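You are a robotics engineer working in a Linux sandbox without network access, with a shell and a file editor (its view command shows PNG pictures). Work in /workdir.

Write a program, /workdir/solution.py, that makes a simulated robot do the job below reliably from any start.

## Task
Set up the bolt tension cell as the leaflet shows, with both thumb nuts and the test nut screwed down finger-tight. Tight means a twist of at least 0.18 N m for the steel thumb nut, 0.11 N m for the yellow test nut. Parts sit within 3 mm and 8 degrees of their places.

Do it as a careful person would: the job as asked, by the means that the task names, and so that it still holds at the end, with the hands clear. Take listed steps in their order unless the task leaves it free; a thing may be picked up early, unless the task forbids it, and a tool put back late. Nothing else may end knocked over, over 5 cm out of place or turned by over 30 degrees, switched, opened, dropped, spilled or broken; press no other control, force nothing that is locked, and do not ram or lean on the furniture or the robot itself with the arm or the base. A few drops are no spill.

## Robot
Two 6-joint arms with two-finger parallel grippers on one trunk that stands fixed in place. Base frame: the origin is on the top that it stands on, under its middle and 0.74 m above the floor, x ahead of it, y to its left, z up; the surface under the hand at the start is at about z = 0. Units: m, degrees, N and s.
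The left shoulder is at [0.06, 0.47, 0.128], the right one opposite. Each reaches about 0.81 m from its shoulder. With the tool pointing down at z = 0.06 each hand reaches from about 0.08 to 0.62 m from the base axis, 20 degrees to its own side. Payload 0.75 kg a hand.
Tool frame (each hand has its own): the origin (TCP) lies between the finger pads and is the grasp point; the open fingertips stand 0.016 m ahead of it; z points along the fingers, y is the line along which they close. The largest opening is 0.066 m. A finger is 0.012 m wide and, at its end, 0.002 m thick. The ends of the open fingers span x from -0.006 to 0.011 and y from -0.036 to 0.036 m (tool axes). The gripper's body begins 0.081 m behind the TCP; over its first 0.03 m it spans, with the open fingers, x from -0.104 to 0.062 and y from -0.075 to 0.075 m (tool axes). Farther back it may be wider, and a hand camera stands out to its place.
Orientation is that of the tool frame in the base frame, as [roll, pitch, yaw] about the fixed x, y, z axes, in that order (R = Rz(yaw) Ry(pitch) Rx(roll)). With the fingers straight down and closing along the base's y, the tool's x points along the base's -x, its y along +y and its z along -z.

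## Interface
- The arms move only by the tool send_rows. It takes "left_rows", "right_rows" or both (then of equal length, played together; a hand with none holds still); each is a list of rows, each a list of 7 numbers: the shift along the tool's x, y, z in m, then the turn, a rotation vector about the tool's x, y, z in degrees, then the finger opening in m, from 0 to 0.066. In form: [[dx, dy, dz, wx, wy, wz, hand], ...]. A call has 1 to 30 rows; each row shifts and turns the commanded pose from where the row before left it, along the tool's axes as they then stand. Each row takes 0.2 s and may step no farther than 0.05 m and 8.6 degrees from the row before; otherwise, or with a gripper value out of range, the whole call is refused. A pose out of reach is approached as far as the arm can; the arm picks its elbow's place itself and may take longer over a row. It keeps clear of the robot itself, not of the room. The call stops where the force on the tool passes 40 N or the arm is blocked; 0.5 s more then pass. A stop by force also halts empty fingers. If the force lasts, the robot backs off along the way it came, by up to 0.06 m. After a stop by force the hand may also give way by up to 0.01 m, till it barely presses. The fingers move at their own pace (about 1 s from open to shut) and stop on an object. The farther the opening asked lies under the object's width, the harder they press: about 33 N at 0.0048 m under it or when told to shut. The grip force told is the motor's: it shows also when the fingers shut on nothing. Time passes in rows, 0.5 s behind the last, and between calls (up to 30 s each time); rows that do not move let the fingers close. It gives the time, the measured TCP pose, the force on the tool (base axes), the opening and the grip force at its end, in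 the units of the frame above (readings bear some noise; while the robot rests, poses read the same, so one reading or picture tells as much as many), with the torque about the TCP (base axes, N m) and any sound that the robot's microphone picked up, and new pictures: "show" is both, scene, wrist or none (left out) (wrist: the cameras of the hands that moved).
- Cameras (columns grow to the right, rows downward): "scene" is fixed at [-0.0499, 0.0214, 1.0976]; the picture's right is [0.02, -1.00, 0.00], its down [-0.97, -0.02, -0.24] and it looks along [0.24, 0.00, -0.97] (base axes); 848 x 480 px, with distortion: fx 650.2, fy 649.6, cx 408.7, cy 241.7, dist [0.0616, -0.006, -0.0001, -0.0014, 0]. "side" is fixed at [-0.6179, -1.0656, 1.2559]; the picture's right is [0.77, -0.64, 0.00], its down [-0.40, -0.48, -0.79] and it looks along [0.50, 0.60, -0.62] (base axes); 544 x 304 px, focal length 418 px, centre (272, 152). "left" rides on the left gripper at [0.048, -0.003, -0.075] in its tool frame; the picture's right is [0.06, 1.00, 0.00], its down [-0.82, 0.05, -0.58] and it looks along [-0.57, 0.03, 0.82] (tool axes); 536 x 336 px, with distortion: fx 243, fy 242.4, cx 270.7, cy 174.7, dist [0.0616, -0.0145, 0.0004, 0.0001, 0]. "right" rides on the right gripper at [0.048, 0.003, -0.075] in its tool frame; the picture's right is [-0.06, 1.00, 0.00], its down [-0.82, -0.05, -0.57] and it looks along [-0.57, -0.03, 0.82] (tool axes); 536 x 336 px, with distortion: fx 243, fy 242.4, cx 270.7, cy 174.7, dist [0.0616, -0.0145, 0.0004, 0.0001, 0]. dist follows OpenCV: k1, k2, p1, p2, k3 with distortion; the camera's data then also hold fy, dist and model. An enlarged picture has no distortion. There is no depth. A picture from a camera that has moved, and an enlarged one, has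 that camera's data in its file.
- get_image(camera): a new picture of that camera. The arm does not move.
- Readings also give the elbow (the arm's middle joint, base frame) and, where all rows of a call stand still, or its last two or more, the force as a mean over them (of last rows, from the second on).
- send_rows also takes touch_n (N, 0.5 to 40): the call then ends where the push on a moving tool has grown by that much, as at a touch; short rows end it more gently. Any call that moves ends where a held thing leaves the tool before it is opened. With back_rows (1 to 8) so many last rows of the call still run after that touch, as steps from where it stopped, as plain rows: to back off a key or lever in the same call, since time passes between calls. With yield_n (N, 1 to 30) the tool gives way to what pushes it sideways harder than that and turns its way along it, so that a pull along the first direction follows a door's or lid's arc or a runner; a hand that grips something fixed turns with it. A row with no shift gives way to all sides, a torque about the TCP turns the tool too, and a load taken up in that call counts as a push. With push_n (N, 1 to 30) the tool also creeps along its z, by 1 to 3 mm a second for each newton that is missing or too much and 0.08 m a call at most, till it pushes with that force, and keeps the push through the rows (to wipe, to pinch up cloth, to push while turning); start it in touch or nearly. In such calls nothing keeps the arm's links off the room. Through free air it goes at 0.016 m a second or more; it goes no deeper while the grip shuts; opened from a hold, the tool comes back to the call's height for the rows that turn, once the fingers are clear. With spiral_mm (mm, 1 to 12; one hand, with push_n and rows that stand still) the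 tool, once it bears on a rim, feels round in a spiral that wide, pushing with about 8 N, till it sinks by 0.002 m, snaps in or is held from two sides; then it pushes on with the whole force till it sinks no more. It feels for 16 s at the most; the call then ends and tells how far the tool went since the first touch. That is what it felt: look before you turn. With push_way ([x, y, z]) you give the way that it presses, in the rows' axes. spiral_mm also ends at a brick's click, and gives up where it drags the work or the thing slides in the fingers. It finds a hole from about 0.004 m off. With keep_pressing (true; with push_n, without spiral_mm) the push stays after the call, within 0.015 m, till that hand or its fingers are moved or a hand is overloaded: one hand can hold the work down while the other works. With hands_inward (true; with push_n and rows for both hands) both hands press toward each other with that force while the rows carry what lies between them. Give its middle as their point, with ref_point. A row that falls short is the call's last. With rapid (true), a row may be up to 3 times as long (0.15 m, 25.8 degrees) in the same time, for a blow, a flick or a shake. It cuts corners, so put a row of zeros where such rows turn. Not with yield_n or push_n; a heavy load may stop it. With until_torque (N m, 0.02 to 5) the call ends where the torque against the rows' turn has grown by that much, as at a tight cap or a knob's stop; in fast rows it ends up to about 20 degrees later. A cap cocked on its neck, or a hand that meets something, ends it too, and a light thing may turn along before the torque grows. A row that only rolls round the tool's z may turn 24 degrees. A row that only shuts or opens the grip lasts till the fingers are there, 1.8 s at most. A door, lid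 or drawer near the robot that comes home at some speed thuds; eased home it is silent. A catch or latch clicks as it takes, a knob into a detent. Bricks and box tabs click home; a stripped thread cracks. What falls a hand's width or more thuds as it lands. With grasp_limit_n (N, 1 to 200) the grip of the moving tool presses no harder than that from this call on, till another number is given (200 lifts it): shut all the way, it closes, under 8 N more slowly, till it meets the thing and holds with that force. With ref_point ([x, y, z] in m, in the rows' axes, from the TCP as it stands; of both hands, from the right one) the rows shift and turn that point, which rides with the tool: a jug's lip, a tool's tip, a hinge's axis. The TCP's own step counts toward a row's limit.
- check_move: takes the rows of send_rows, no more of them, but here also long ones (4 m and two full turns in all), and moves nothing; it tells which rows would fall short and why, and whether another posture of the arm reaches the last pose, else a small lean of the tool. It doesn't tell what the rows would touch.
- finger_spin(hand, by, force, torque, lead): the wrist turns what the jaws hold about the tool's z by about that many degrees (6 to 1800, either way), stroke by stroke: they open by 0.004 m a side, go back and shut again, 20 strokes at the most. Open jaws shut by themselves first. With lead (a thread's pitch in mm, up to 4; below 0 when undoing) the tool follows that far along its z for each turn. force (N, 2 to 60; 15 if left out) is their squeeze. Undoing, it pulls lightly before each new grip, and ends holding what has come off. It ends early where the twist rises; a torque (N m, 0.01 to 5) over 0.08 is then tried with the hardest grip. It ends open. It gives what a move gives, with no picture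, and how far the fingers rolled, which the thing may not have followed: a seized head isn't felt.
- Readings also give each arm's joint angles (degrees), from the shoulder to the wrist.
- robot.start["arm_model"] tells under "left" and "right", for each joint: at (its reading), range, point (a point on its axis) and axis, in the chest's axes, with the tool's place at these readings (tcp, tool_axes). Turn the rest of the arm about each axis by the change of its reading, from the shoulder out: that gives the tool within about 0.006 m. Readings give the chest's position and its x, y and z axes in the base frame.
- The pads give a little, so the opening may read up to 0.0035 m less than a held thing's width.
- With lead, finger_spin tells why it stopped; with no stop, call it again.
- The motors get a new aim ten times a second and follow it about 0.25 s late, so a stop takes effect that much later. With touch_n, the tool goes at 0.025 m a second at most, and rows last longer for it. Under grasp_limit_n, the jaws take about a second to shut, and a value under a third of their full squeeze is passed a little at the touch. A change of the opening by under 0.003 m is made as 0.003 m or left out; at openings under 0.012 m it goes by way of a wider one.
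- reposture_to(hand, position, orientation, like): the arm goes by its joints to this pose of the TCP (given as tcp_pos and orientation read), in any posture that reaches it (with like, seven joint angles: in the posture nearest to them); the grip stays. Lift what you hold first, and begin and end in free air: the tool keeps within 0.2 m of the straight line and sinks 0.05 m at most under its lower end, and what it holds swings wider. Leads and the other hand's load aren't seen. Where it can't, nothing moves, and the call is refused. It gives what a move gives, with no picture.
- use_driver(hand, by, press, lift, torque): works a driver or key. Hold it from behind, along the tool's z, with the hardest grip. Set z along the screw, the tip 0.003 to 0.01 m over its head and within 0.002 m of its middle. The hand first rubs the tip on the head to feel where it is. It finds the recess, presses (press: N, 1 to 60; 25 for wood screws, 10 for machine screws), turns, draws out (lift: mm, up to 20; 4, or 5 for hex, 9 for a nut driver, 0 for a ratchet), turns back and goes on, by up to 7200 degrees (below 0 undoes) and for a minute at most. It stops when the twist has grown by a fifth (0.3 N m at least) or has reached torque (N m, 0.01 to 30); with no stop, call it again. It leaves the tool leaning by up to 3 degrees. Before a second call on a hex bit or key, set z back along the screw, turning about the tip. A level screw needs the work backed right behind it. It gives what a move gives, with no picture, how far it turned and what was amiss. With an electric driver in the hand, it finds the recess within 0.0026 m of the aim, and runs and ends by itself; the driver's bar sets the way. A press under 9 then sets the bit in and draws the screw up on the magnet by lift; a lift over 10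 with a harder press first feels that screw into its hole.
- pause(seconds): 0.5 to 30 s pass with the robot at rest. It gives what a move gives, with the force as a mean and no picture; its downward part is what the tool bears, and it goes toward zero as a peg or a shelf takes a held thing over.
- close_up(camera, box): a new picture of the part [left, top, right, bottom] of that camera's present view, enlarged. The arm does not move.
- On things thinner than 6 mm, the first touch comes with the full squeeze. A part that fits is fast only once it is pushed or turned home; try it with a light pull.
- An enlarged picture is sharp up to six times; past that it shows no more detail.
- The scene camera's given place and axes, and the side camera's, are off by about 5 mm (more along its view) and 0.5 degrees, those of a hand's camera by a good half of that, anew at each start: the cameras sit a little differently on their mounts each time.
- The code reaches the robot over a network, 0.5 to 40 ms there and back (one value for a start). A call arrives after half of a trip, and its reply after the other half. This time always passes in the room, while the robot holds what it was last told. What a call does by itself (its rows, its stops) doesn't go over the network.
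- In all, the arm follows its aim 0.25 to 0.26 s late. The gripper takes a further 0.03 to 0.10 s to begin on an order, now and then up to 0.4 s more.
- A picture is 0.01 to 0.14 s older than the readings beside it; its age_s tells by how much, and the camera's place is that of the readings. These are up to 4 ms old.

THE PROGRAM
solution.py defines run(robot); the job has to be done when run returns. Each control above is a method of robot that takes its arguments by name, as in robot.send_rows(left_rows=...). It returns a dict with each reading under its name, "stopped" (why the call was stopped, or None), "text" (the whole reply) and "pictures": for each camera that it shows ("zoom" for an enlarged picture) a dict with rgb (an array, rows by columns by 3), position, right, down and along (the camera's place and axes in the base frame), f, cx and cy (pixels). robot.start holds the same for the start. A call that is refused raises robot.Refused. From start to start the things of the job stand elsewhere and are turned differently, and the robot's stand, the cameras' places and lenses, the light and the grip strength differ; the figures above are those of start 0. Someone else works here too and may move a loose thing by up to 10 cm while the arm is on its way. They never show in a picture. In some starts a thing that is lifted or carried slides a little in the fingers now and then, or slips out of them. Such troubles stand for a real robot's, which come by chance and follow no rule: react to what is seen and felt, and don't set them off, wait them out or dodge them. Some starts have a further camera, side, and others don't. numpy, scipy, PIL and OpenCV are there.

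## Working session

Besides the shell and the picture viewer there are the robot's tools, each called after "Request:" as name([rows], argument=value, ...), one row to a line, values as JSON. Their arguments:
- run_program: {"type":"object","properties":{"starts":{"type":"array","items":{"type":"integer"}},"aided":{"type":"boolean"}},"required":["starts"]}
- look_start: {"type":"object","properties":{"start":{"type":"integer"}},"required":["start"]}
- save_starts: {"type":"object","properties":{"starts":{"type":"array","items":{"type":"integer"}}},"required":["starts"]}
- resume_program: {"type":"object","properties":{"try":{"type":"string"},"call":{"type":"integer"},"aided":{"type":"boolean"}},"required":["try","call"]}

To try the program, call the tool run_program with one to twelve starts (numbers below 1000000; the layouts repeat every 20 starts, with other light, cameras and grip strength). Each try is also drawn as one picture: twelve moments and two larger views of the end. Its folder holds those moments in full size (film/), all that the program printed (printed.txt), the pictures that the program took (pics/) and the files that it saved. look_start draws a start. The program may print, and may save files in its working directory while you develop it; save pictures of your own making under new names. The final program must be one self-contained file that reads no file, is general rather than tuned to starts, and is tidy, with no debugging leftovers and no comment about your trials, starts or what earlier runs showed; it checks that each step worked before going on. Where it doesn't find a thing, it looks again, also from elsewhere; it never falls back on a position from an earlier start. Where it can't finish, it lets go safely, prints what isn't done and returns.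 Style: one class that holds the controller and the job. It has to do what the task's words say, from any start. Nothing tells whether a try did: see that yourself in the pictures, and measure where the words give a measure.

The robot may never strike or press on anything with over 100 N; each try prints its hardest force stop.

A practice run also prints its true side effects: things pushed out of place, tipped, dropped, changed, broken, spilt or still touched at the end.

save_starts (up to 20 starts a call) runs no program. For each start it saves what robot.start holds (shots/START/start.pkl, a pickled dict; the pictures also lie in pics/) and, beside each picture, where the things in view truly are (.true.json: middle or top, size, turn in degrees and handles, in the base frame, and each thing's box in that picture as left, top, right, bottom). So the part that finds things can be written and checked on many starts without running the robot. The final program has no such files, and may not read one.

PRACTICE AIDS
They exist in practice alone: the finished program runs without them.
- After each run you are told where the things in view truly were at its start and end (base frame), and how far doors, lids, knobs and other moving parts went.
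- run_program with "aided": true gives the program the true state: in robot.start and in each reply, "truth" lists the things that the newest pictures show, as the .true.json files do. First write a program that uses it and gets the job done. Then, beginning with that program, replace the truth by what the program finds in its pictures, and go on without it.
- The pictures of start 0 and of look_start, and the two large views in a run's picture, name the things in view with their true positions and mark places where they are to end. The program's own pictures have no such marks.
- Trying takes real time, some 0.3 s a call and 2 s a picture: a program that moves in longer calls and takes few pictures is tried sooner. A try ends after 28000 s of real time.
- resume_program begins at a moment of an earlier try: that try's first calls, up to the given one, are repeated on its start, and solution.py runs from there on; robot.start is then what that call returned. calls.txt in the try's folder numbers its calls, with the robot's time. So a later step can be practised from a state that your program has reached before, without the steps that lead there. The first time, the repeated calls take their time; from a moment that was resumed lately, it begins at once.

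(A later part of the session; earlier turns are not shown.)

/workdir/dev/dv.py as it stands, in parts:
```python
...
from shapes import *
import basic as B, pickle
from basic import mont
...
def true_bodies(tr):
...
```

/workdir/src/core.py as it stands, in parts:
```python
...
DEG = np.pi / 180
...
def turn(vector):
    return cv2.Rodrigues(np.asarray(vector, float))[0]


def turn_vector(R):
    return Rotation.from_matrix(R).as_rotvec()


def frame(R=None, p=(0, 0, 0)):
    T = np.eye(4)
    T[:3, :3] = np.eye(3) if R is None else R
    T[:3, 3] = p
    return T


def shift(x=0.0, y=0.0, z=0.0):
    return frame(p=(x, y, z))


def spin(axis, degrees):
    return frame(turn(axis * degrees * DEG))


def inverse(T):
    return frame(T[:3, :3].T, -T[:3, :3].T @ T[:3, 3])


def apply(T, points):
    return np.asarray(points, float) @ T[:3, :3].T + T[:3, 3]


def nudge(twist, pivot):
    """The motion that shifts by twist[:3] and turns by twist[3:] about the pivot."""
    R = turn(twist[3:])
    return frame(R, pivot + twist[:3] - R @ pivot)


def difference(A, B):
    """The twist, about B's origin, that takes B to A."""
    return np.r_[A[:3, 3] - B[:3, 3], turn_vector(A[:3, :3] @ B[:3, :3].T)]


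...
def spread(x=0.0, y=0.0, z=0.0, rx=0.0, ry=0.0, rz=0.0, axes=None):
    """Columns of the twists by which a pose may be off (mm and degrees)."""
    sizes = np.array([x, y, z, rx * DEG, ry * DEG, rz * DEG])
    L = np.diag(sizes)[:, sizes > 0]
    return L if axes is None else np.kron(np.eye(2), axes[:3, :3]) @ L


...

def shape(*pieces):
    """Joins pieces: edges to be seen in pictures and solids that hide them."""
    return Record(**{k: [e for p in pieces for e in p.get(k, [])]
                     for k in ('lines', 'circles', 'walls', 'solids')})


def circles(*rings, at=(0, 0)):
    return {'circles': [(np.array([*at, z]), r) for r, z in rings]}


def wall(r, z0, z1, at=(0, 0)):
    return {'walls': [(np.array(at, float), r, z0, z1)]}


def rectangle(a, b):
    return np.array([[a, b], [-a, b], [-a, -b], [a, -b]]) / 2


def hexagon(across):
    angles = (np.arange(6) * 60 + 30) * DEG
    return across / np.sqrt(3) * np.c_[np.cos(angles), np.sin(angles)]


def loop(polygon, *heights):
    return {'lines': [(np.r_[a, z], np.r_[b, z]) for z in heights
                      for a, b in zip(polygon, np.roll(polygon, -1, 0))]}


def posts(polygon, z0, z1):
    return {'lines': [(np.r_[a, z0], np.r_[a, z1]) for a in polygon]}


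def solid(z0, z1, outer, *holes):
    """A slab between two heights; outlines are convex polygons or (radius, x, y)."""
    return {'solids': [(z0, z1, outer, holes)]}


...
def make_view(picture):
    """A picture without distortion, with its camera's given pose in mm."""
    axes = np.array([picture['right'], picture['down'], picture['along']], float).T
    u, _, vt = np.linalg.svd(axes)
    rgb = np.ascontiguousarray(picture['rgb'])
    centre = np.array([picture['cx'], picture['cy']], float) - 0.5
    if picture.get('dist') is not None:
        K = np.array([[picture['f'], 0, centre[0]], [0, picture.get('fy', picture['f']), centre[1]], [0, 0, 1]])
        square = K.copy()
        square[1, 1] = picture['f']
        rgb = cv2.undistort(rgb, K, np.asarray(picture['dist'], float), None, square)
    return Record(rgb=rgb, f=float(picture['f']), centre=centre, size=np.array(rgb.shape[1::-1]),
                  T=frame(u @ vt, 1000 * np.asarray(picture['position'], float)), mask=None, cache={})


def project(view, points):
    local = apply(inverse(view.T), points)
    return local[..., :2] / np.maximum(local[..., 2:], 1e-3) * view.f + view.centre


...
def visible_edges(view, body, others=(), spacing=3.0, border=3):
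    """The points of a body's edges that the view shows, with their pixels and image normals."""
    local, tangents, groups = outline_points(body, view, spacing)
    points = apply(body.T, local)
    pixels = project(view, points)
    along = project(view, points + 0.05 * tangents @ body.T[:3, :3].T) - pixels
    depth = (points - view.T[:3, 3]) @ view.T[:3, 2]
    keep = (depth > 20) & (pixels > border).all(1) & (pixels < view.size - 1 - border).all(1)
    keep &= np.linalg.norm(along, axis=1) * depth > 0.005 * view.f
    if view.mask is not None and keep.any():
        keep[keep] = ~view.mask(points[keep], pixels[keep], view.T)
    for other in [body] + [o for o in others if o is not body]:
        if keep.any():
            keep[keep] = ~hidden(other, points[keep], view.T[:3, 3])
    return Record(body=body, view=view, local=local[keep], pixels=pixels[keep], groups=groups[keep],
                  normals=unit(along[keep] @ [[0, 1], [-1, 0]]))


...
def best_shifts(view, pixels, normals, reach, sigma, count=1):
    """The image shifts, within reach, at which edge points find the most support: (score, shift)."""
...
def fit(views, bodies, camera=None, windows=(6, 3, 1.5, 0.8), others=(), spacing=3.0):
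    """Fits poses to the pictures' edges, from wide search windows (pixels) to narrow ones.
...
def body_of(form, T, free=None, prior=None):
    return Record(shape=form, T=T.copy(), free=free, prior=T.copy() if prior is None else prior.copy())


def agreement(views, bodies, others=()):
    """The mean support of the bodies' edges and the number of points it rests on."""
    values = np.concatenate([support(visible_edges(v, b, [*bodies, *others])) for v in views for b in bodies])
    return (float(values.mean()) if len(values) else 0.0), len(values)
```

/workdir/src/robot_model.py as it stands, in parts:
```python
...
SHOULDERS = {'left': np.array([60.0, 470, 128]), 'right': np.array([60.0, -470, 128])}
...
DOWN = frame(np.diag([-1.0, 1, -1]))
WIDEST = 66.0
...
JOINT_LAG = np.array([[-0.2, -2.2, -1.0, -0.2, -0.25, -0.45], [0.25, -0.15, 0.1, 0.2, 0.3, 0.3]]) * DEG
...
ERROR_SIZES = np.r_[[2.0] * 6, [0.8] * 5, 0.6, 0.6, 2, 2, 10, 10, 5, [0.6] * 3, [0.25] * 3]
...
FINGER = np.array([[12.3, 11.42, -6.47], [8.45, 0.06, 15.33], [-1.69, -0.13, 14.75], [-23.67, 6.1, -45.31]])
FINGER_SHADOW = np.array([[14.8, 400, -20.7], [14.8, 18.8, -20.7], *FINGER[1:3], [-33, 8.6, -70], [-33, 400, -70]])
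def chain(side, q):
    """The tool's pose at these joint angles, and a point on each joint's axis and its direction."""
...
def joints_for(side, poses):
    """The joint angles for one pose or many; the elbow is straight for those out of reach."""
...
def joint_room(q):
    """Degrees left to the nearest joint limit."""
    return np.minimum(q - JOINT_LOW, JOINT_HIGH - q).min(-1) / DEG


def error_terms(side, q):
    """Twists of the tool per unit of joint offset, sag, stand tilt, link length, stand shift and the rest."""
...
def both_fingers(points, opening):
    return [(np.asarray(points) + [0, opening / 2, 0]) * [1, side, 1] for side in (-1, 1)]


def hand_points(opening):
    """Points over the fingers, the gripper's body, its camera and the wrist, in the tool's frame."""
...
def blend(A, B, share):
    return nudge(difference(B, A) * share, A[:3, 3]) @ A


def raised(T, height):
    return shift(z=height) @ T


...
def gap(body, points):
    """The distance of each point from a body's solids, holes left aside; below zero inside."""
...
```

View /workdir/tmp/a.png

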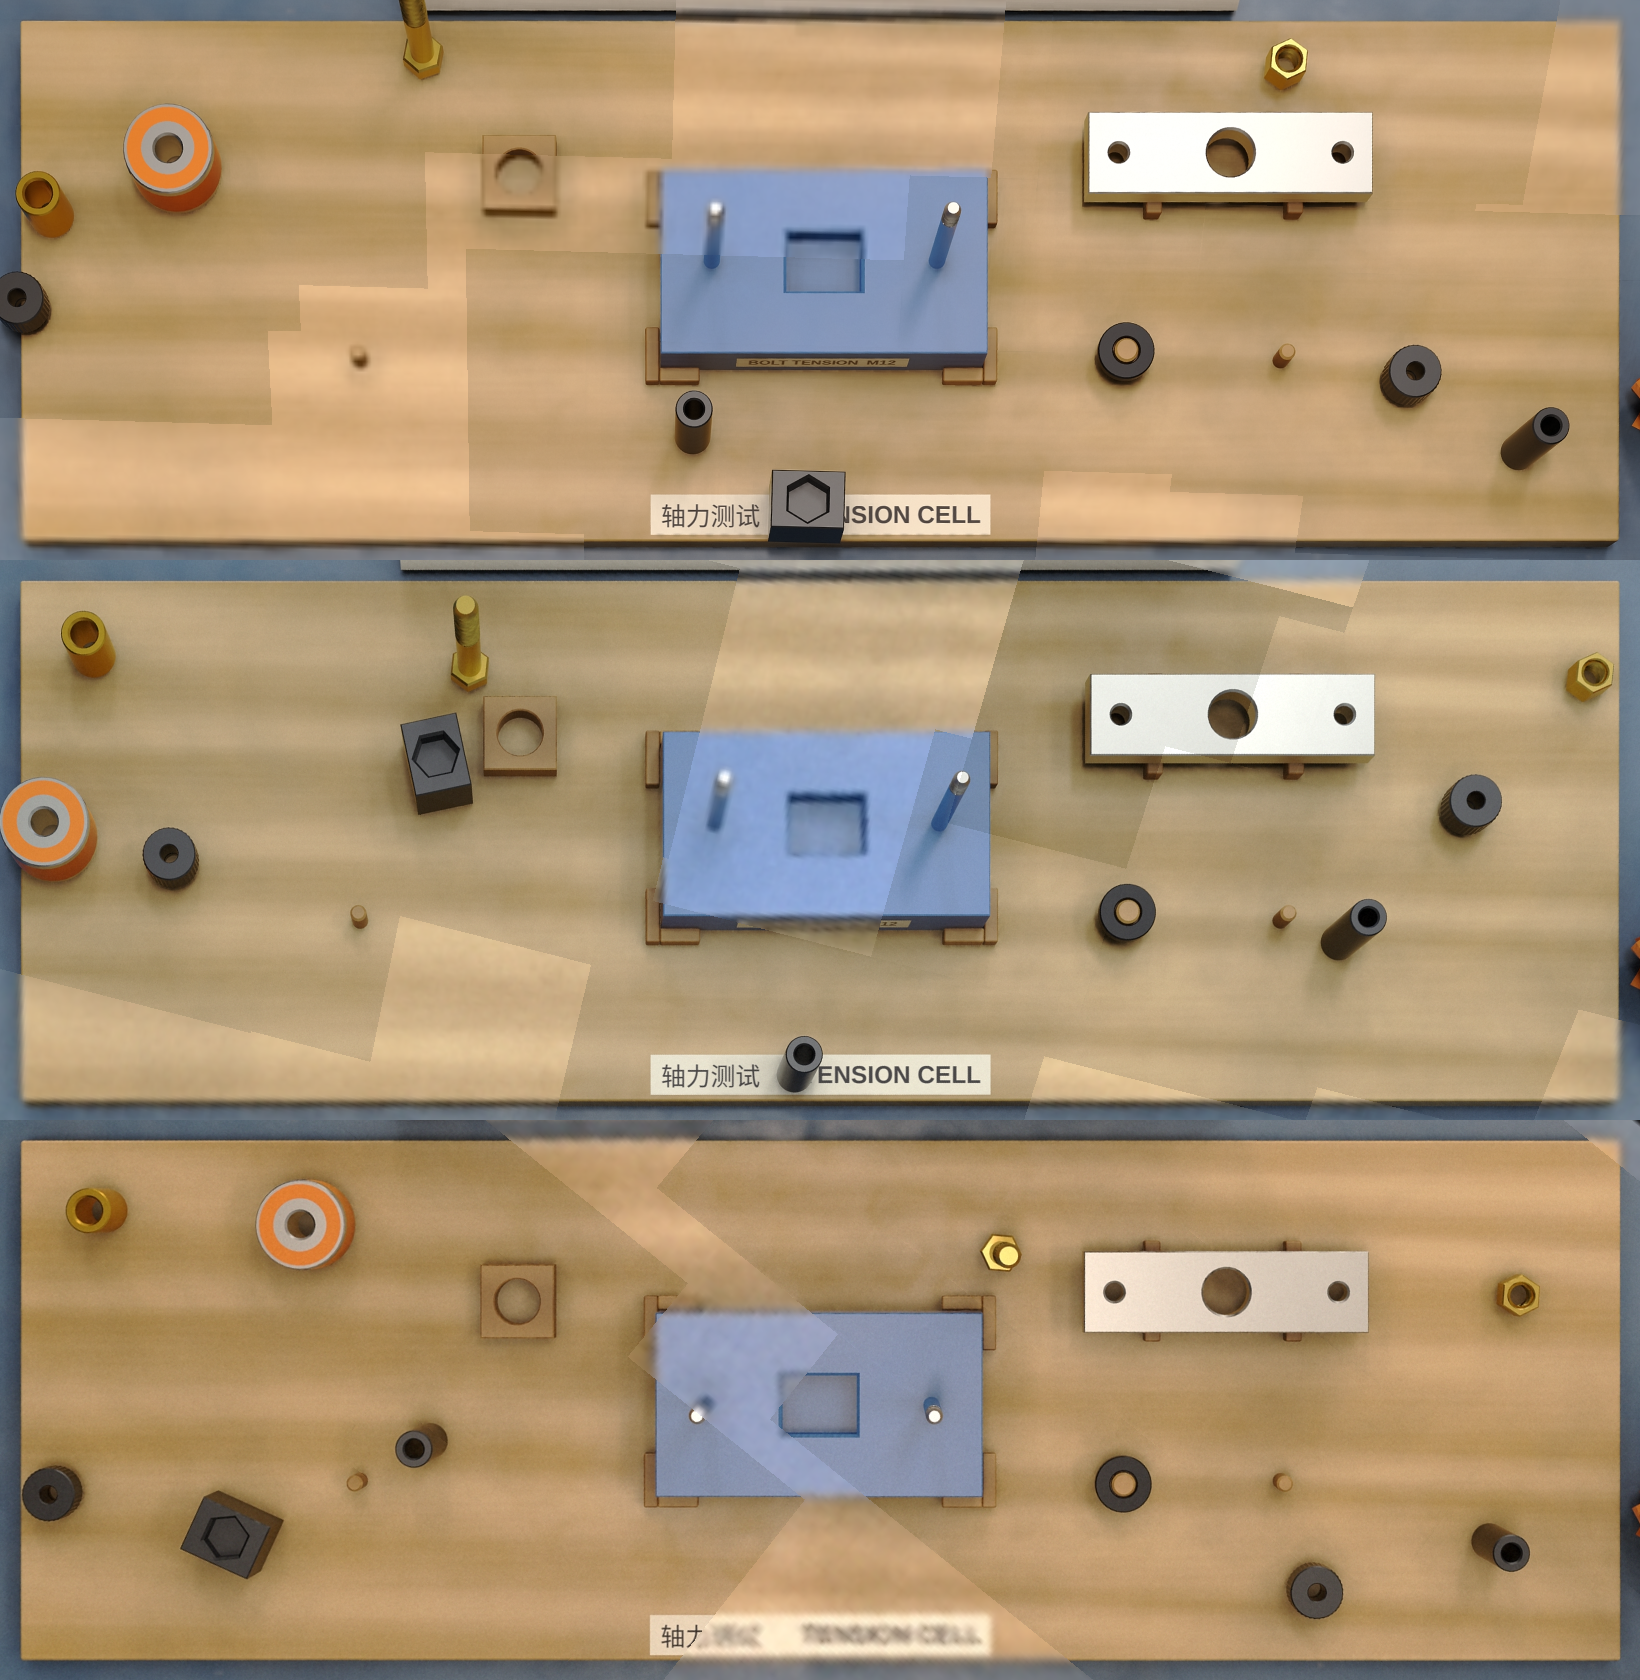

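```bash
cd /workdir && cat > src/shapes.py <<'E'
from core import *

# ------------------------------------------------------------------ the things of the job
# A part has its origin in its middle and its z along its bore or shank. The board and the base
# have theirs on the table, with x along the line of the studs.

BOARD_TOP, BASE_TOP, POCKET_FLOOR, STUD_TOP, STUD = 12.0, 32.0, 20.0, 89.0, 55.0


def tube(outer, bore, height, bevel, bore_bevel):
    h = height / 2
    rims = ((outer - bevel, h), (outer, h - bevel), (bore + bore_bevel, h), (bore, h - bore_bevel))
    waist = h - max(bevel, bore_bevel)
    return join(circles(*[(r, s * z) for s in (-1, 1) for r, z in rims]), wall(outer, bevel - h, h - bevel),
                solid(-h, h, (outer - bevel, 0, 0), (bore + bore_bevel, 0, 0)),
                solid(-waist, waist, (outer, 0, 0), (bore, 0, 0)))


def prism(polygon, z0, z1, *holes):
    return join(loop(polygon, z0, z1), posts(polygon, z0, z1), solid(z0, z1, polygon, *holes))


def block(a, b, x, y, top):
    return solid(BOARD_TOP, top, rectangle(a, b) + (x, y))


BOARD = shape(loop(rectangle(800, 260), BOARD_TOP), solid(0, BOARD_TOP, rectangle(800, 260)),
              loop(rectangle(170, 20) + (0, -117), BOARD_TOP),
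              loop(rectangle(36, 36) + (-150, 50), 20), block(36, 36, -150, 50, 20),
              block(8, 50, 165, 55, 20), block(8, 50, 235, 55, 20),
              *[block(27, 27, x, y, 20) for x in (-74.5, 74.5) for y in (-39.5, 39.5)],
              *[join(circles((4, 26), at=(x, -40)), solid(BOARD_TOP, 26, (4, x, -40))) for x in (-230, 230)],
              solid(BOARD_TOP, 21, (9, 150, -40)), solid(BOARD_TOP, 27, (5.5, 150, -40)))
BASE = shape(loop(rectangle(160, 90), BASE_TOP), loop(rectangle(39, 31), BASE_TOP),
             solid(BOARD_TOP, BASE_TOP, rectangle(160, 90), rectangle(37, 29)),
             *[join(circles((2.7, STUD_TOP), at=(x, 0)), wall(4, BASE_TOP, STUD_TOP - 1, at=(x, 0)),
                    solid(BASE_TOP, STUD_TOP - 1, (4, x, 0))) for x in (-STUD, STUD)])
TABLE = shape(solid(-30, 0, rectangle(3000, 3000)))
LEAFLET = shape(solid(-30, 4, rectangle(430, 340) + (0, 165)))
LEAFLET_ON_BOARD = shift(y=139) @ spin(X, 54)


def kind(form, height, grips, depth, step=15, flips=True):
    """`grips` are (turn, width) across it, `depth` is how far the fingertips go below its top,
    `step` the turn after which it looks the same, and `flips` whether either end may be up."""
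    return Record(shape=form, height=height, grips=grips, depth=depth, step=step, flips=flips)


def all_round(width, step=15, first=0):
    return [(yaw, width) for yaw in range(first, 360, step)]


KINDS = {
    'holder': kind(shape(loop(rectangle(36, 28), -12, 12), posts(rectangle(36, 28), -12, 12),
                         loop(hexagon(21), 12), loop(hexagon(19), 6), solid(-12, 6, rectangle(36, 28)),
                         solid(6, 12, rectangle(36, 28), hexagon(19))),
                   24, all_round(28, 180) + all_round(36, 180, 90), 8.5, 180, False),
    'bolt': kind(shape(prism(hexagon(18), -33.75, -26.25), circles((4.2, 33.75), (6, 31.75), (6, -26.25)),
                       wall(6, -26.25, 31.75), solid(-26.25, 33, (6, 0, 0))),
                 67.5, all_round(12), 36, 60, False),
    'ring': kind(shape(tube(21.5, 6.5, 22, 1.0, 0.8), circles((11.8, 11), (19.7, 11))), 22, all_round(43), 14),
    'sleeve': kind(shape(tube(9, 4.5, 37, 0.6, 0.8)), 37, all_round(18), 16),
    'plate': kind(shape(prism(rectangle(140, 40), -5, 5, (12, 0, 0), (4.8, STUD, 0), (4.8, -STUD, 0)),
                        circles((12.5, 5), (12, -5)),
                        *[circles((5.5, 5), (4.8, -5), at=(x, 0)) for x in (-STUD, STUD)]),
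                  10, all_round(40, 180), 9.5, 180),
    'thumb nut': kind(shape(circles((12.7, 7.5), (12.7, -7.5), (4.5, 7.5), (4.5, -7.5)), wall(12.8, -7.5, 7.5),
                            solid(-7.5, 7.5, (12.7, 0, 0), (4.5, 0, 0))), 15, all_round(26), 11),
    'bush': kind(shape(tube(11, 6.5, 24, 0.6, 0.8)), 24, all_round(22), 8),
    'washer': kind(shape(tube(13.5, 6.5, 4, 0.5, 0.6)), 4, all_round(27), 6.5),
    'test nut': kind(shape(prism(hexagon(18), -5.4, 5.4, (7, 0, 0)), circles((7, 5.4), (7, -5.4))),
                     10.8, all_round(18, 60, 30), 8),
}
E
python3 - <<'E'
s=open('/workdir/src/core.py').read()
s=s.replace('''def shape(*pieces):
    """Joins pieces: edges to be seen in pictures and solids that hide them."""
    return Record(**{k: [e for p in pieces for e in p.get(k, [])]
                     for k in ('lines', 'circles', 'walls', 'solids')})
''','''def join(*pieces):
    return {k: [e for p in pieces for e in p.get(k, [])] for k in ('lines', 'circles', 'walls', 'solids')}


def shape(*pieces):
    """Edges to be seen in pictures, and solids that hide them and stand in the hand's way."""
    return Record(**join(*pieces))
''')
open('/workdir/src/core.py','w').write(s)
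s=open('/workdir/dev/dv.py').read()
s=s.replace("import basic as B, pickle","from robot_model import *\nimport basic as B, pickle\nSHAPES={**{k:v.shape for k,v in KINDS.items()},'board':BOARD,'base':BASE}")
open('/workdir/dev/dv.py','w').write(s)
E
cat > src/job.py <<'E'
from core import *
from shapes import *
from robot_model import *


class Trouble(Exception):
    """A step did not go as planned."""


class TensionCellJob:
    """Drives both arms, keeps track of the parts and builds the cell."""

    def __init__(self, robot):
        self.robot = robot
        self.arms = {side: Record(side=side, opening=WIDEST, lag=JOINT_LAG.copy(), mount=None, held=None, grip=None,
                                  errors=np.zeros(len(ERROR_SIZES)), doubt=np.diag(ERROR_SIZES ** 2),
                                  seen_at=None, parked=False) for side in SHOULDERS}
        self.note(robot.start)
        for side, arm in self.arms.items():
            arm.command = arm.reading
            arm.given_mount = inverse(arm.reading) @ make_view(robot.start['pictures'][side]).T
        self.board = self.base = None
        self.furniture = []
        self.parts = []

    def say(self, *words):
        pass

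    # -------------------------------------------------------------- moving

    def note(self, reply):
        for side, arm in self.arms.items():
            R = Rotation.from_euler('xyz', reply[side + '_orientation'], degrees=True).as_matrix()
            arm.reading = frame(R, 1000 * np.array(reply[side + '_tcp_pos']))
            arm.q = joints_for(side, arm.reading)
            arm.width = 1000 * reply[side + '_grip_width']
        return reply

    def true_pose(self, arm, reading=None):
        """Where the tool really is, by what the hand camera has taught about this arm."""
        reading = arm.reading if reading is None else reading
        return nudge(error_terms(arm.side, joints_for(arm.side, reading)) @ arm.errors, reading[:3, 3]) @ reading

    def reading_for(self, arm, pose):
        reading = pose
        for _ in range(4):
            reading = nudge(difference(pose, self.true_pose(arm, reading)), reading[:3, 3]) @ reading
        return reading

    def send(self, arm, commands, **options):
        """Plays commanded poses as rows; raises if the robot stopped them."""
        rows = []
        for goal in commands:
            step = difference(goal, arm.command)
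            n = int(max(np.linalg.norm(step[:3]) / 45, np.linalg.norm(step[3:]) / (8 * DEG))) + 1
            for pose in [blend(arm.command, goal, (k + 1) / n) for k in range(n)]:
                row = inverse(arm.command) @ pose
                rows.append([*(row[:3, 3] / 1000).tolist(), *(turn_vector(row[:3, :3]) / DEG).tolist(), arm.opening / 1000])
                arm.command = pose
        for first in range(0, len(rows), 30):
            reply = self.note(self.robot.send_rows(**{arm.side + '_rows': rows[first:first + 30]}, **options))
            if reply['stopped'] or 'commanded pose is now' in reply['text']:
                arm.command = arm.reading
                raise Trouble(f"the {arm.side} arm stopped: {reply['stopped']}")

    def follow(self, arm, goals, speed):
        """Goes through true poses in straight lines, leading each joint by its friction."""
        start, q, commands = arm.reading, arm.q, []
        for goal in goals:
            end = self.reading_for(arm, goal)
            q0, q1 = q, joints_for(arm.side, end)
            if joint_room(q1) < -4:
                raise Trouble(f'a pose is out of the {arm.side} arm\'s reach')
            n = int(max(np.linalg.norm(difference(end, start)[:3]) / speed, np.abs(q1 - q0).max() / DEG / (0.25 * speed))) + 1
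            shares = np.arange(1, n + 1) / n
            for share in shares if n < 4 else np.r_[shares[0] / 3, shares[:-1], 1 - shares[0] / 3, 1]:
                between = chain(arm.side, q0 + share * (q1 - q0))[0]
                between[:3, 3] = start[:3, 3] + share * (end - start)[:3, 3]
                last, q = q, joints_for(arm.side, between)
                way = np.clip((q - last) * n / (0.06 * DEG), -1, 1)
                commands.append(chain(arm.side, q + arm.lag.mean(0) + way * (arm.lag[1] - arm.lag[0]) / 2)[0])
            commands.append(commands[-1])
            start = end
        self.send(arm, commands)
        return q, way

    def settle(self, arm, goal, within=0.4, tries=5, speed=3):
        """Creeps up on a pose, learning each joint's friction; returns the miss in mm."""
        for _ in range(tries):
            miss = difference(goal, self.true_pose(arm))
            size = np.linalg.norm(miss * [1, 1, 0.5, 25, 25, 15])
            self.say('   settle', miss * [1, 1, 1, 57.3, 57.3, 57.3], round(size, 2))
            if size < within:
                break
            q, way = self.follow(arm, [goal], speed)
            short = np.clip(q - arm.q, -0.6 * DEG, 0.6 * DEG) * (np.abs(way) > 0.7)
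            arm.lag += short * np.where([way < 0, way > 0], 0.7, 0.3)
            arm.lag[1] = np.maximum(arm.lag[1], arm.lag[0] + 0.4 * (JOINT_LAG[1] - JOINT_LAG[0]))
        return np.linalg.norm(difference(goal, self.true_pose(arm))[:3])

    def set_fingers(self, arm, opening, **options):
        arm.opening = float(np.clip(opening, 0, WIDEST))
        self.send(arm, [arm.command] * 2, **options)

    def obstacles(self, *skip):
        return [b for b in self.furniture + self.parts if b.T is not None and all(b is not s for s in skip)]

    def clearance(self, points, *skip):
        return min(gap(b, points).min() for b in self.obstacles(*skip))

    def travel(self, arm, goal, speed=22):
        """Rises as far as the things on the way demand, crosses over and sinks to the goal."""
        for other in self.arms.values():
            if other is not arm and not other.parked:
                self.park(other)
        arm.parked = False
        self.cross(arm, goal, speed)

    def cross(self, arm, goal, speed):
        start = self.true_pose(arm)
        points = hand_points(max(arm.width, arm.opening))
        if arm.held:
            points = np.vstack([points, apply(arm.grip, arm.held.kind.hull)])
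        q0, q1 = joints_for(arm.side, [start, goal])
        leg = []
        for share in np.linspace(0, 1, 3 + int(max(np.linalg.norm(difference(goal, start)[:3]) / 15, np.abs(q1 - q0).max() / DEG / 10))):
            pose = chain(arm.side, q0 + share * (q1 - q0))[0]
            pose[:3, 3] = start[:3, 3] + share * (goal - start)[:3, 3]
            leg.append(apply(pose, points) - pose[2, 3] * Z)
        leg = np.vstack(leg)
        level = max(start[2, 3], goal[2, 3])
        while level < 260 and self.clearance(leg + level * Z, arm.held) < 9:
            level += 10
        corners = [raised(T, level - T[2, 3]) for T in (start, goal) if level > T[2, 3] + 2]
        self.follow(arm, corners + [goal], speed)

    def park(self, arm):
        side = np.sign(SHOULDERS[arm.side][1])
        self.cross(arm, shift(250, side * 680, 230) @ spin(Z, side * 45) @ DOWN, 28)
        arm.parked = True

    # -------------------------------------------------------------- looking with a hand

    def hand_view(self, arm, focus=None, across=70):
        """A picture of the hand camera, whole or enlarged around a point, placed by the arm's model."""
        size = np.array(self.robot.start['pictures'][arm.side]['rgb'].shape[1::-1], float)
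        box = np.r_[0, 0, size]
        if focus is not None:
            whole = Record(**{**vars(make_view(self.robot.start['pictures'][arm.side])), 'T': self.true_pose(arm) @ arm.mount})
            half = size / 2 * np.clip(across * whole.f / np.linalg.norm(focus - whole.T[:3, 3]) / size[1], 0.2, 1)
            middle = np.clip(project(whole, focus), half, size - half)
            box = np.r_[middle - half, middle + half]
        view = make_view(self.robot.close_up(camera=arm.side, box=box.tolist())['pictures']['zoom'])
        if arm.mount is not None:
            view.T = arm.mount
            shadow = np.zeros(view.rgb.shape[:2], np.uint8)
            for outline in both_fingers(FINGER_SHADOW, max(arm.width - 1.5, 0)):
                cv2.fillPoly(shadow, [np.clip(project(view, outline), -3e4, 3e4).astype(np.int32)], 1)
            reach = int(2 + view.f / 150)
            view.shadow = cv2.dilate(shadow, np.ones((2 * reach + 1,) * 2))
            view.between = arm.width / 2 - 0.5
            view.hand = inverse(arm.mount)
            view.T = self.true_pose(arm) @ arm.mount
        return view

    def find_mount(self, arm):
        """Measures the camera's place on the hand from the fingers' outlines at three openings."""
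        shots = []
        for opening in (WIDEST, 40, 18):
            self.set_fingers(arm, opening)
            view = self.hand_view(arm)
            view.T = arm.given_mount
            edges = [e for f in both_fingers(FINGER, arm.width) for e in zip(f, f[1:])]
            view.only = body_of(shape({'lines': edges}), np.eye(4))
            shots.append(view)
        camera = body_of(None, arm.given_mount, spread(3, 3, 3, 0.3, 0.3, 0.3))
        fit(shots, [v.only for v in shots], camera, (10, 8, 5, 3, 2, 1.2, 0.8))
        arm.mount = camera.T
        self.say('mount', difference(camera.T, arm.given_mount) * [1, 1, 1, 57.3, 57.3, 57.3], agreement(shots, [v.only for v in shots]))
        self.set_fingers(arm, WIDEST)

    def look(self, arm, subject=None, focus=None, across=70):
        """Takes pictures, and from them the pose of what the hand holds, of the hand and of the subject."""
        views = [self.hand_view(arm)] + ([] if focus is None else [self.hand_view(arm, focus, across)])
        if arm.held:
            self.fit_held(arm, views)
        self.fit_hand(arm, views, subject)
        return views

    def fit_hand(self, arm, views, subject):
        moved = 90 if arm.seen_at is None else np.linalg.norm(arm.q - arm.seen_at) / DEG
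        keep = np.r_[np.ones(len(ERROR_SIZES) - 6), [0.95 * np.exp(-moved / 25)] * 6]
        arm.errors = arm.errors * keep
        arm.doubt = arm.doubt * np.outer(keep, keep) + np.diag((1 - keep ** 2) * ERROR_SIZES ** 2)
        arm.seen_at = arm.q
        terms = error_terms(arm.side, arm.q)
        doubt = terms @ arm.doubt @ terms.T
        guess = self.true_pose(arm)
        carried = [body_of(arm.held.shape, guess @ arm.grip)] if arm.held else []
        trials = []
        for start in self.hand_starts(arm, views[0], guess, doubt, carried):
            hand = body_of(None, start, np.linalg.cholesky(doubt), guess)
            bodies = [body_of(b.shape, b.T, b.free, b.prior) for b in self.landmarks(arm)]
            for view in views:
                view.T = start @ arm.mount
            fit(views[:1], bodies, hand, (6, 4, 2.5), carried, 5)
            trials.append((agreement(views[:1], bodies, carried)[0], len(trials), hand, bodies))
        _, _, hand, bodies = max(trials)
        for view in views:
            view.T = hand.T @ arm.mount
        carried = [body_of(arm.held.shape, hand.T @ arm.grip)] if arm.held else []
        fit(views, bodies, hand, (3, 1.8, 1.1, 0.8), carried)
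        score, count = agreement(views, bodies, carried)
        self.say('  look', arm.side, round(score, 2), count, difference(hand.T, guess) * [1, 1, 1, 57.3, 57.3, 57.3], np.sqrt(np.diag(hand.covariance)) * [1, 1, 1, 57.3, 57.3, 57.3])
        if score > 0.3:
            gain = arm.doubt @ terms.T @ np.linalg.inv(doubt)
            arm.errors = arm.errors + gain @ difference(hand.T, guess)
            arm.doubt = arm.doubt - 0.95 * gain @ (doubt - hand.covariance) @ gain.T
            for known, fitted in zip(self.landmarks(arm), bodies):
                if known is subject:
                    known.T = fitted.T
        for view in views:
            view.T = self.true_pose(arm) @ arm.mount
        if arm.held:
            arm.held.T = self.true_pose(arm) @ arm.grip

    def landmarks(self, arm):
        return [self.board, self.base] + [p for p in self.parts if p.T is not None and p is not arm.held]

    def hand_starts(self, arm, view, guess, doubt, carried):
        """Poses to start the fit from; a pose that is much in doubt is first searched for in the picture."""
        sizes = np.sqrt(np.diag(doubt))
        reach = 2.5 * view.f * (np.linalg.norm(sizes[:2]) / (guess[2, 3] + 60) + np.linalg.norm(sizes[3:5]))
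        starts = [guess]
        for roll in (-4, 0, 4) if sizes[5] > DEG else (0,) if reach > 8 else ():
            view.T = guess @ arm.mount @ spin(Z, roll)
            bodies = self.landmarks(arm)
            edges = [visible_edges(view, b, bodies + carried, 4) for b in bodies]
            pixels, normals = np.vstack([e.pixels for e in edges]), np.vstack([e.normals for e in edges])
            if len(pixels) > 20:
                for _, (u, v) in best_shifts(view, pixels, normals, min(reach, 45), 2.0, 2):
                    starts.append(view.T @ frame(turn(np.array([v, -u, 0]) / view.f)) @ inverse(arm.mount))
        return starts

    def fit_held(self, arm, views):
        tool = self.true_pose(arm)
        part = body_of(arm.held.shape, tool @ arm.grip, spread(1.5, 0.5, 1.0, 1.0, 3, 2, tool))
        fit(views[:1], [part], None, (4, 2.5))
        fit(views, [part], None, (3, 1.8, 1.1, 0.8))
        grip = inverse(tool) @ part.T
        self.say('  held', np.round(agreement(views, [part]), 2), difference(grip, arm.grip) * [1, 1, 1, 57.3, 57.3, 57.3], np.sqrt(np.diag(part.covariance)) * [1, 1, 1, 57.3, 57.3, 57.3])
        arm.grip = grip

    def calibrate(self, arm):
        """Learns the arm's errors from views of the board in different postures."""
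        side = np.sign(SHOULDERS[arm.side][1])
        y = self.base.T[1, 3]
        for k, (x, out, z, yaw, pitch) in enumerate(((300, 110, 170, 0, 0), (300, 110, 170, -60, 0), (300, 230, 150, 50, 0),
                                                    (370, 290, 130, -40, -20), (230, 280, 130, -90, 15), (300, 90, 150, -60, -20))):
            self.travel(arm, shift(x, side * max(side * y + out, 60), z) @ spin(Z, side * yaw) @ spin(Y, pitch) @ DOWN)
            if k == 0:
                self.find_mount(arm)
            self.look(arm)

    # -------------------------------------------------------------- planning

    def grasps(self, part, pitches, at_middle=False):
        """Tool poses in the part's frame, each with the width it closes on and a cost."""
        k = part.kind
        height = 0 if at_middle else k.height / 2 - k.depth + 4.5
        return [Record(T=shift(z=height) @ spin(Z, yaw) @ spin(Y, pitch) @ DOWN @ shift(x=-1.5 * (len(pitches) > 1), z=-11),
                       width=width, cost=(pitch / 18) ** 2) for yaw, width in k.grips for pitch in pitches]

    def plan(self, part, goals, grasps, lift):
        """The best arm, grasp and goal such that the hand gets to both ends and `lift` above them."""
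        options = []
        for arm in self.arms.values():
            picks = np.array([part.T @ g.T for g in grasps])
            places = np.array([[goal @ g.T for goal in goals] for g in grasps])
            cost_pick, cost_place = self.strain(arm, picks, 45), self.strain(arm, places, lift)
            swing = np.abs(joints_for(arm.side, places)[..., 5] - joints_for(arm.side, picks)[:, None, 5])
            costs = (cost_pick + [g.cost for g in grasps])[:, None] + cost_place + 0.05 * swing
            options += [(costs[i, j], arm, grasps[i], goals[j]) for i, j in zip(*np.nonzero(np.isfinite(costs)))]
        best, known = None, {}

        def crowding(pose, width):
            key = (*np.round(pose[:3].ravel(), 1), width)
            if key not in known:
                points = apply(pose, hand_points(min(width + 12, WIDEST)))
                known[key] = (np.inf if self.clearance(points, part) < 0.5
                              else 0.3 * max(6 - self.clearance(points + 6 * Z, part), 0) ** 2)
            return known[key]

        for cost, arm, grasp, goal in sorted(options, key=lambda o: o[0]):
            if best and cost >= best.cost:
                break
            cost += crowding(part.T @ grasp.T, grasp.width)
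            if cost < (best.cost if best else np.inf):
                cost += crowding(goal @ grasp.T, grasp.width)
            if cost < (best.cost if best else np.inf):
                best = Record(cost=cost, arm=arm, grasp=grasp, goal=goal)
        return best

    def strain(self, arm, poses, lift):
        """A cost that grows as poses, and those above them, near the arm's limits."""
        q = joints_for(arm.side, np.array([poses, raised(poses, lift)]))
        room = joint_room(q).min(0)
        return np.where(room > 7, (np.maximum(28 - room, 0) / 12) ** 2 + 0.1 * q[0, ..., 5] ** 2, np.inf)

    # -------------------------------------------------------------- picking and placing

    def pick(self, arm, part, grasp):
        top = apply(part.T, part.kind.hull)[:, 2].max()
        above = top - apply(part.T @ grasp.T, [3, 0, 16])[2]
        arm.opening = min(grasp.width + 24, WIDEST)
        self.travel(arm, raised(part.T @ grasp.T, above + 35))
        self.look(arm, part, part.T[:3, 3], 80)
        arm.opening = min(grasp.width + 12, WIDEST)
        self.settle(arm, raised(part.T @ grasp.T, above + 5), 1.5, 3, 8)
        for _ in range(2):
            self.look(arm, part, part.T[:3, 3], 55)
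            self.settle(arm, part.T @ grasp.T, 0.6, 4)
        views = self.look(arm, part, part.T[:3, 3], 55)
        self.say(' grasp miss', difference(inverse(part.T) @ self.true_pose(arm), grasp.T) * [1, 1, 1, 57.3, 57.3, 57.3], agreement(views, [part], self.landmarks(arm)))
        self.set_fingers(arm, 0)
        self.say(' width', arm.width, grasp.width)
        arm.held, arm.grip = part, inverse(self.true_pose(arm)) @ part.T
        self.follow(arm, [raised(self.true_pose(arm), 25)], 5)
        self.look(arm, None, (self.true_pose(arm) @ arm.grip)[:3, 3], 55)

    def insert(self, arm, part, entry, seat, guide=None):
        """Lines the held part up over `entry()`, where it first meets its seat, and lowers it to `seat()`."""
        def tool(T):
            return T @ inverse(arm.grip)

        def mouth():
            return apply(entry(), [0, 0, -part.kind.height / 2])

        self.travel(arm, tool(raised(entry(), 28)))
        self.look(arm, guide, mouth() + 15 * Z, 80)
        for _ in range(4):
            self.settle(arm, tool(raised(entry(), 3.5)), 0.45)
            self.look(arm, guide, mouth() + 4 * Z, 60)
            miss = difference(raised(entry(), 3.5), part.T)
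            self.say(' entry miss', miss * [1, 1, 1, 57.3, 57.3, 57.3])
            if np.linalg.norm(miss * [1, 1, 0.2, 20, 20, 15]) < 0.7:
                break
        self.follow(arm, [tool(raised(entry(), -3))], 1.5)
        self.say(' entered', difference(tool(raised(entry(), -3)), self.true_pose(arm)) * [1, 1, 1, 57.3, 57.3, 57.3])
        self.follow(arm, [tool(raised(seat(), -1.5))], 2.5)
        self.say(' seated', difference(tool(seat()), self.true_pose(arm)) * [1, 1, 1, 57.3, 57.3, 57.3])
        self.look(arm, guide, mouth(), 60)

    def release(self, arm, part):
        part.T = self.true_pose(arm) @ arm.grip
        self.set_fingers(arm, arm.width + 12)
        arm.held = None
        self.follow(arm, [raised(self.true_pose(arm), 40)], 5)
        self.set_fingers(arm, WIDEST)
        part.prior, part.free = part.T, spread(1, 1, 1.5, 1.5, 1.5, 3)
        views = self.look(arm, part, part.T[:3, 3], 70)
        self.say(' released', part.name, difference(inverse(self.base.T) @ part.T, np.eye(4)) * [1, 1, 1, 57.3, 57.3, 57.3], agreement(views, [part], self.landmarks(arm)))
        part.prior, part.free = part.T, spread(0.5, 0.5, 0.3, 0.5, 0.5, 1)
E
python3 - <<'E'
s=open('/workdir/src/core.py').read()
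s=s.replace("mask=None, cache={})","shadow=None, only=None, cache={})")
s=s.replace('''    if view.mask is not None and keep.any():
        keep[keep] = ~view.mask(points[keep], pixels[keep], view.T)
''','''    keep &= view.only is None or view.only is body
    if view.shadow is not None:
        column, row = pixels[keep].astype(int).T
        beside = np.abs(apply(inverse(view.T @ view.hand), points[keep])[:, 1]) > view.between
        keep[keep] = ~(beside & (view.shadow[row, column] > 0))
''')
open('/workdir/src/core.py','w').write(s)
s=open('/workdir/src/shapes.py').read()
s=s.replace('''    return Record(shape=form, height=height,''','''    ring = np.c_[np.cos(np.arange(12) * 30 * DEG), np.sin(np.arange(12) * 30 * DEG)]
    hull = [(*p, z) for z0, z1, outer, _ in form.solids for z in (z0, z1)
            for p in (ring * outer[0] if isinstance(outer, tuple) else
                      np.linspace(outer, np.roll(outer, 1, 0), 8, endpoint=False).reshape(-1, 2))]
    return Record(shape=form, hull=np.array(hull), height=height,''')
open('/workdir/src/shapes.py','w').write(s)
E
cat > dev/harness.py <<'E'
import pickle,os,time,traceback,glob
from dv import *
import job
from job import *
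K=np.array([1,1,1,57.3,57.3,57.3])
class Logger:
    """robot proxy that stores each reply"""
    def __init__(s,robot):
        s.r=robot; s.start=robot.start; s.Refused=robot.Refused; s.n=0; os.makedirs('log',exist_ok=True); s.truth={}
        pickle.dump(('start',{},robot.start),open('log/0000.pkl','wb')); s.last=robot.start
    def __getattr__(s,name):
        def call(**k):
            r=getattr(s.r,name)(**k); s.n+=1; s.last=r
            pickle.dump((name,k,r),open(f'log/{s.n:04d}.pkl','wb'))
            return r
        return call
class End(BaseException): pass
class Replay:
    class Refused(Exception): pass
    def __init__(s,run,stop=10**9):
        s.d=f'/workdir/runs/{run}/log'; s.n=0; s.start=s.load()[2]; s.stop=stop; s.last=s.start
    def load(s):
        p=f'{s.d}/{s.n:04d}.pkl'
        if not os.path.exists(p): raise End('no more')
        return pickle.load(open(p,'rb'))
    def __getattr__(s,name):
        def call(**k):
            s.n+=1
            if s.n>s.stop: raise End('stop')
            nm,kk,r=s.load()
            if nm!=name: raise End(f'diverged at {s.n}: {name} vs {nm}')
            s.last=r; return r
        return call
class Dev(TensionCellJob):
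    dump=True
    def say(s,*w): print(f'[{s.robot.n}]',*w,flush=True)
    def seed(s):
        bs=true_bodies(s.robot.start['truth'])
        for b in bs:
            if b.name=='board': s.board=b
            elif b.name=='base': s.base=b
            else:
                b.kind=KINDS[b.name]; b.free=spread(1.5,1.5,.2,.3,.3,2); s.parts.append(b)
        s.furniture=[s.board,s.base,body_of(TABLE,np.eye(4)),body_of(LEAFLET,s.board.T@LEAFLET_ON_BOARD)]
    def look(s,arm,subject=None,focus=None,across=70):
        vs=super().look(arm,subject,focus,across)
        if s.dump:
            rec=dict(side=arm.side,tool=s.true_pose(arm),mount=arm.mount,reading=arm.reading,held=arm.held and arm.held.name,grip=arm.grip,subject=subject and subject.name,
                     parts=[(p.name,p.T,p is arm.held) for p in s.parts],base=s.base.T,board=s.board.T,views=[{k:v for k,v in vars(v).items() if k!='cache'} for v in vs])
            pickle.dump(rec,open(f'log/look_{s.robot.n:04d}.pkl','wb'))
        return vs
    def checkpoint(s,tag):
        st={k:v for k,v in vars(s).items() if k!='robot'}
        pickle.dump(st,open(f'log/state_{s.robot.n:04d}.pkl','wb')); s.say('== checkpoint',tag,'t',s.robot.last.get('time'),'cpu %.0f'%time.process_time())
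    def restore(s,path):
        vars(s).update(pickle.load(open(path,'rb')))
        for p in s.parts: p.kind=KINDS[p.name]; p.shape=p.kind.shape
        s.base.shape=BASE; s.board.shape=BOARD
        s.note(s.robot.start)
def looks(run):
    for f in sorted(glob.glob(f'/workdir/runs/{run}/log/look_*.pkl')): yield int(f[-8:-4]),f
def load_look(f):
    r=pickle.load(open(f,'rb')); vs=[Record(**v,cache={}) for v in r['views']]
    bs=[]
    for n,T,h in [('board',r['board'],False),('base',r['base'],False)]+r['parts']:
        if T is None: continue
        b=body_of(SHAPES[n],T); b.name=n; b.held=h; bs.append(b)
    return r,vs,bs
E
cat > dev/exp1.py <<'E'
from harness import *
def main(robot):
    j=Dev(robot); j.seed()
    for a in j.arms.values(): j.calibrate(a)
    P=lambda n,k=0: sorted([p for p in j.parts if p.name==n],key=lambda p:-p.T[1,3])[k]
    holder,bolt,ring,plate,bush,washer,nut=[P(n) for n in('holder','bolt','ring','plate','bush','washer','test nut')]
    sl=[P('sleeve',0),P('sleeve',1)]; tn=[P('thumb nut',0),P('thumb nut',1)]
    Bs=j.base.T
    def onbolt(z): 
        T=bolt.T; p=T[:3,3]+T[:3,2]*(z-T[2,3])/T[2,2]; return frame(Bs[:3,:3],p)
    btop=lambda: apply(bolt.T,[0,0,33.75])[2]
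    steps=[(holder,lambda:Bs@shift(z=32+12),lambda:Bs@shift(z=20+12),None),
           (bolt,lambda:holder.T@shift(z=12+33.75),lambda:holder.T@shift(z=6+33.75),holder),
           (ring,lambda:raised(onbolt(btop()),11),lambda:onbolt(holder.T[2,3]+12+11),bolt),
           (sl[0],lambda:Bs@shift(-55,0,89+18.5),lambda:Bs@shift(-55,0,32+18.5),None),
           (sl[1],lambda:Bs@shift(55,0,89+18.5),lambda:Bs@shift(55,0,32+18.5),None),
           (plate,lambda:Bs@shift(z=89+5),lambda:Bs@shift(z=69+5),None)]
    for part,entry,seat,guide in steps:
        j.checkpoint(part.name)
        turns=[spin(Z,a) for a in range(0,360,part.kind.step)]
        goals=[seat()@t for t in turns]
        pl=j.plan(part,goals,j.grasps(part,(0,-10,-20,10,20)),max(entry()[2,3]-seat()[2,3]+30,50))
        t=inverse(seat())@pl.goal
        j.say('plan',part.name,pl.arm.side,round(pl.cost,2),joints_for(pl.arm.side,part.T@pl.grasp.T)/DEG,joints_for(pl.arm.side,pl.goal@pl.grasp.T)/DEG,pl.grasp.cost)
        j.pick(pl.arm,part,pl.grasp)
        j.insert(pl.arm,part,lambda:entry()@t,lambda:seat()@t,guide)
        j.release(pl.arm,part)
    j.checkpoint('end')
E
cat > solution.py <<'E'
import sys,os
os.environ['OMP_NUM_THREADS']='1'
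sys.path[:0]=['/workdir/dev','/workdir/src']
def run(robot):
    import harness,exp1
    exp1.main(harness.Logger(robot))
E
cat > tmp/t.py <<'E'
from harness import *
# finger mount fit from nominal, on logged views
data,_=pickle.load(open('tmp/fing.pkl','rb'))
from regress import load
for run,h,vs,he in data:
    M=load(run,h)[1]; shots=[]
    for v,w in vs[::2]:
        v.T=M; v.shadow=None; v.only=body_of(shape({'lines':[e for f in both_fingers(FINGER,w) for e in zip(f,f[1:])]}),np.eye(4)); shots.append(v)
    cam=body_of(None,M,spread(3,3,3,.3,.3,.3)); t=time.time()
    fit(shots,[v.only for v in shots],cam,(10,8,5,3,2,1.2,.8))
    print(run,h,difference(cam.T,M)*K,he,agreement(shots,[v.only for v in shots]),time.time()-t)
E
./py tmp/t.py
```

```text
3 left [-0.14 -0.15 -1.04 -0.19 -0.02 -0.18] [-0.51 -0.33 -1.12  0.03  0.13 -0.17] (0.9589199447295377, 536) 0.1195213794708252
3 right [-0.81 -0.04  3.44  0.3  -0.08 -0.04] [-1.02 -0.05  1.13 -0.04  0.17  1.26] (0.9098475668006045, 541) 0.1255204677581787
12 left [-0.56 -0.26 -4.3  -0.26 -0.08 -0.21] [-1.03  0.55 -4.16 -0.03  0.04 -0.07] (0.9312145952778812, 526) 0.12491679191589355
12 right [ 0.51 -1.32  0.02  0.3   0.03  0.47] [ 0.32 -1.92 -2.22  0.07  0.14  0.19] (0.8852687873370784, 533) 0.12560653686523438
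17 left [ 4.4  -0.4  -5.37 -0.06 -0.11 -0.19] [ 4.31  0.76 -4.64  0.18 -0.07  0.49] (0.9333210454320643, 502) 0.12717270851135254
17 right [-1.91  2.3   1.14  0.06 -0.26  0.19] [-1.89  0.78 -0.2  -0.21 -0.23 -1.1 ] (0.9304434380267401, 547) 0.12482285499572754
23 left [ 0.88  0.03 -0.21  0.13 -0.16 -0.2 ] [ 1.36  0.64  0.79  0.43 -0.06 -0.61] (0.9527378206845705, 526) 0.12331104278564453
23 right [ 0.64 -2.73 -2.76  0.07 -0.11  0.16] [ 1.   -1.05 -2.64 -0.16  0.06  1.82] (0.9275825019975578, 518) 0.13259124755859375
```

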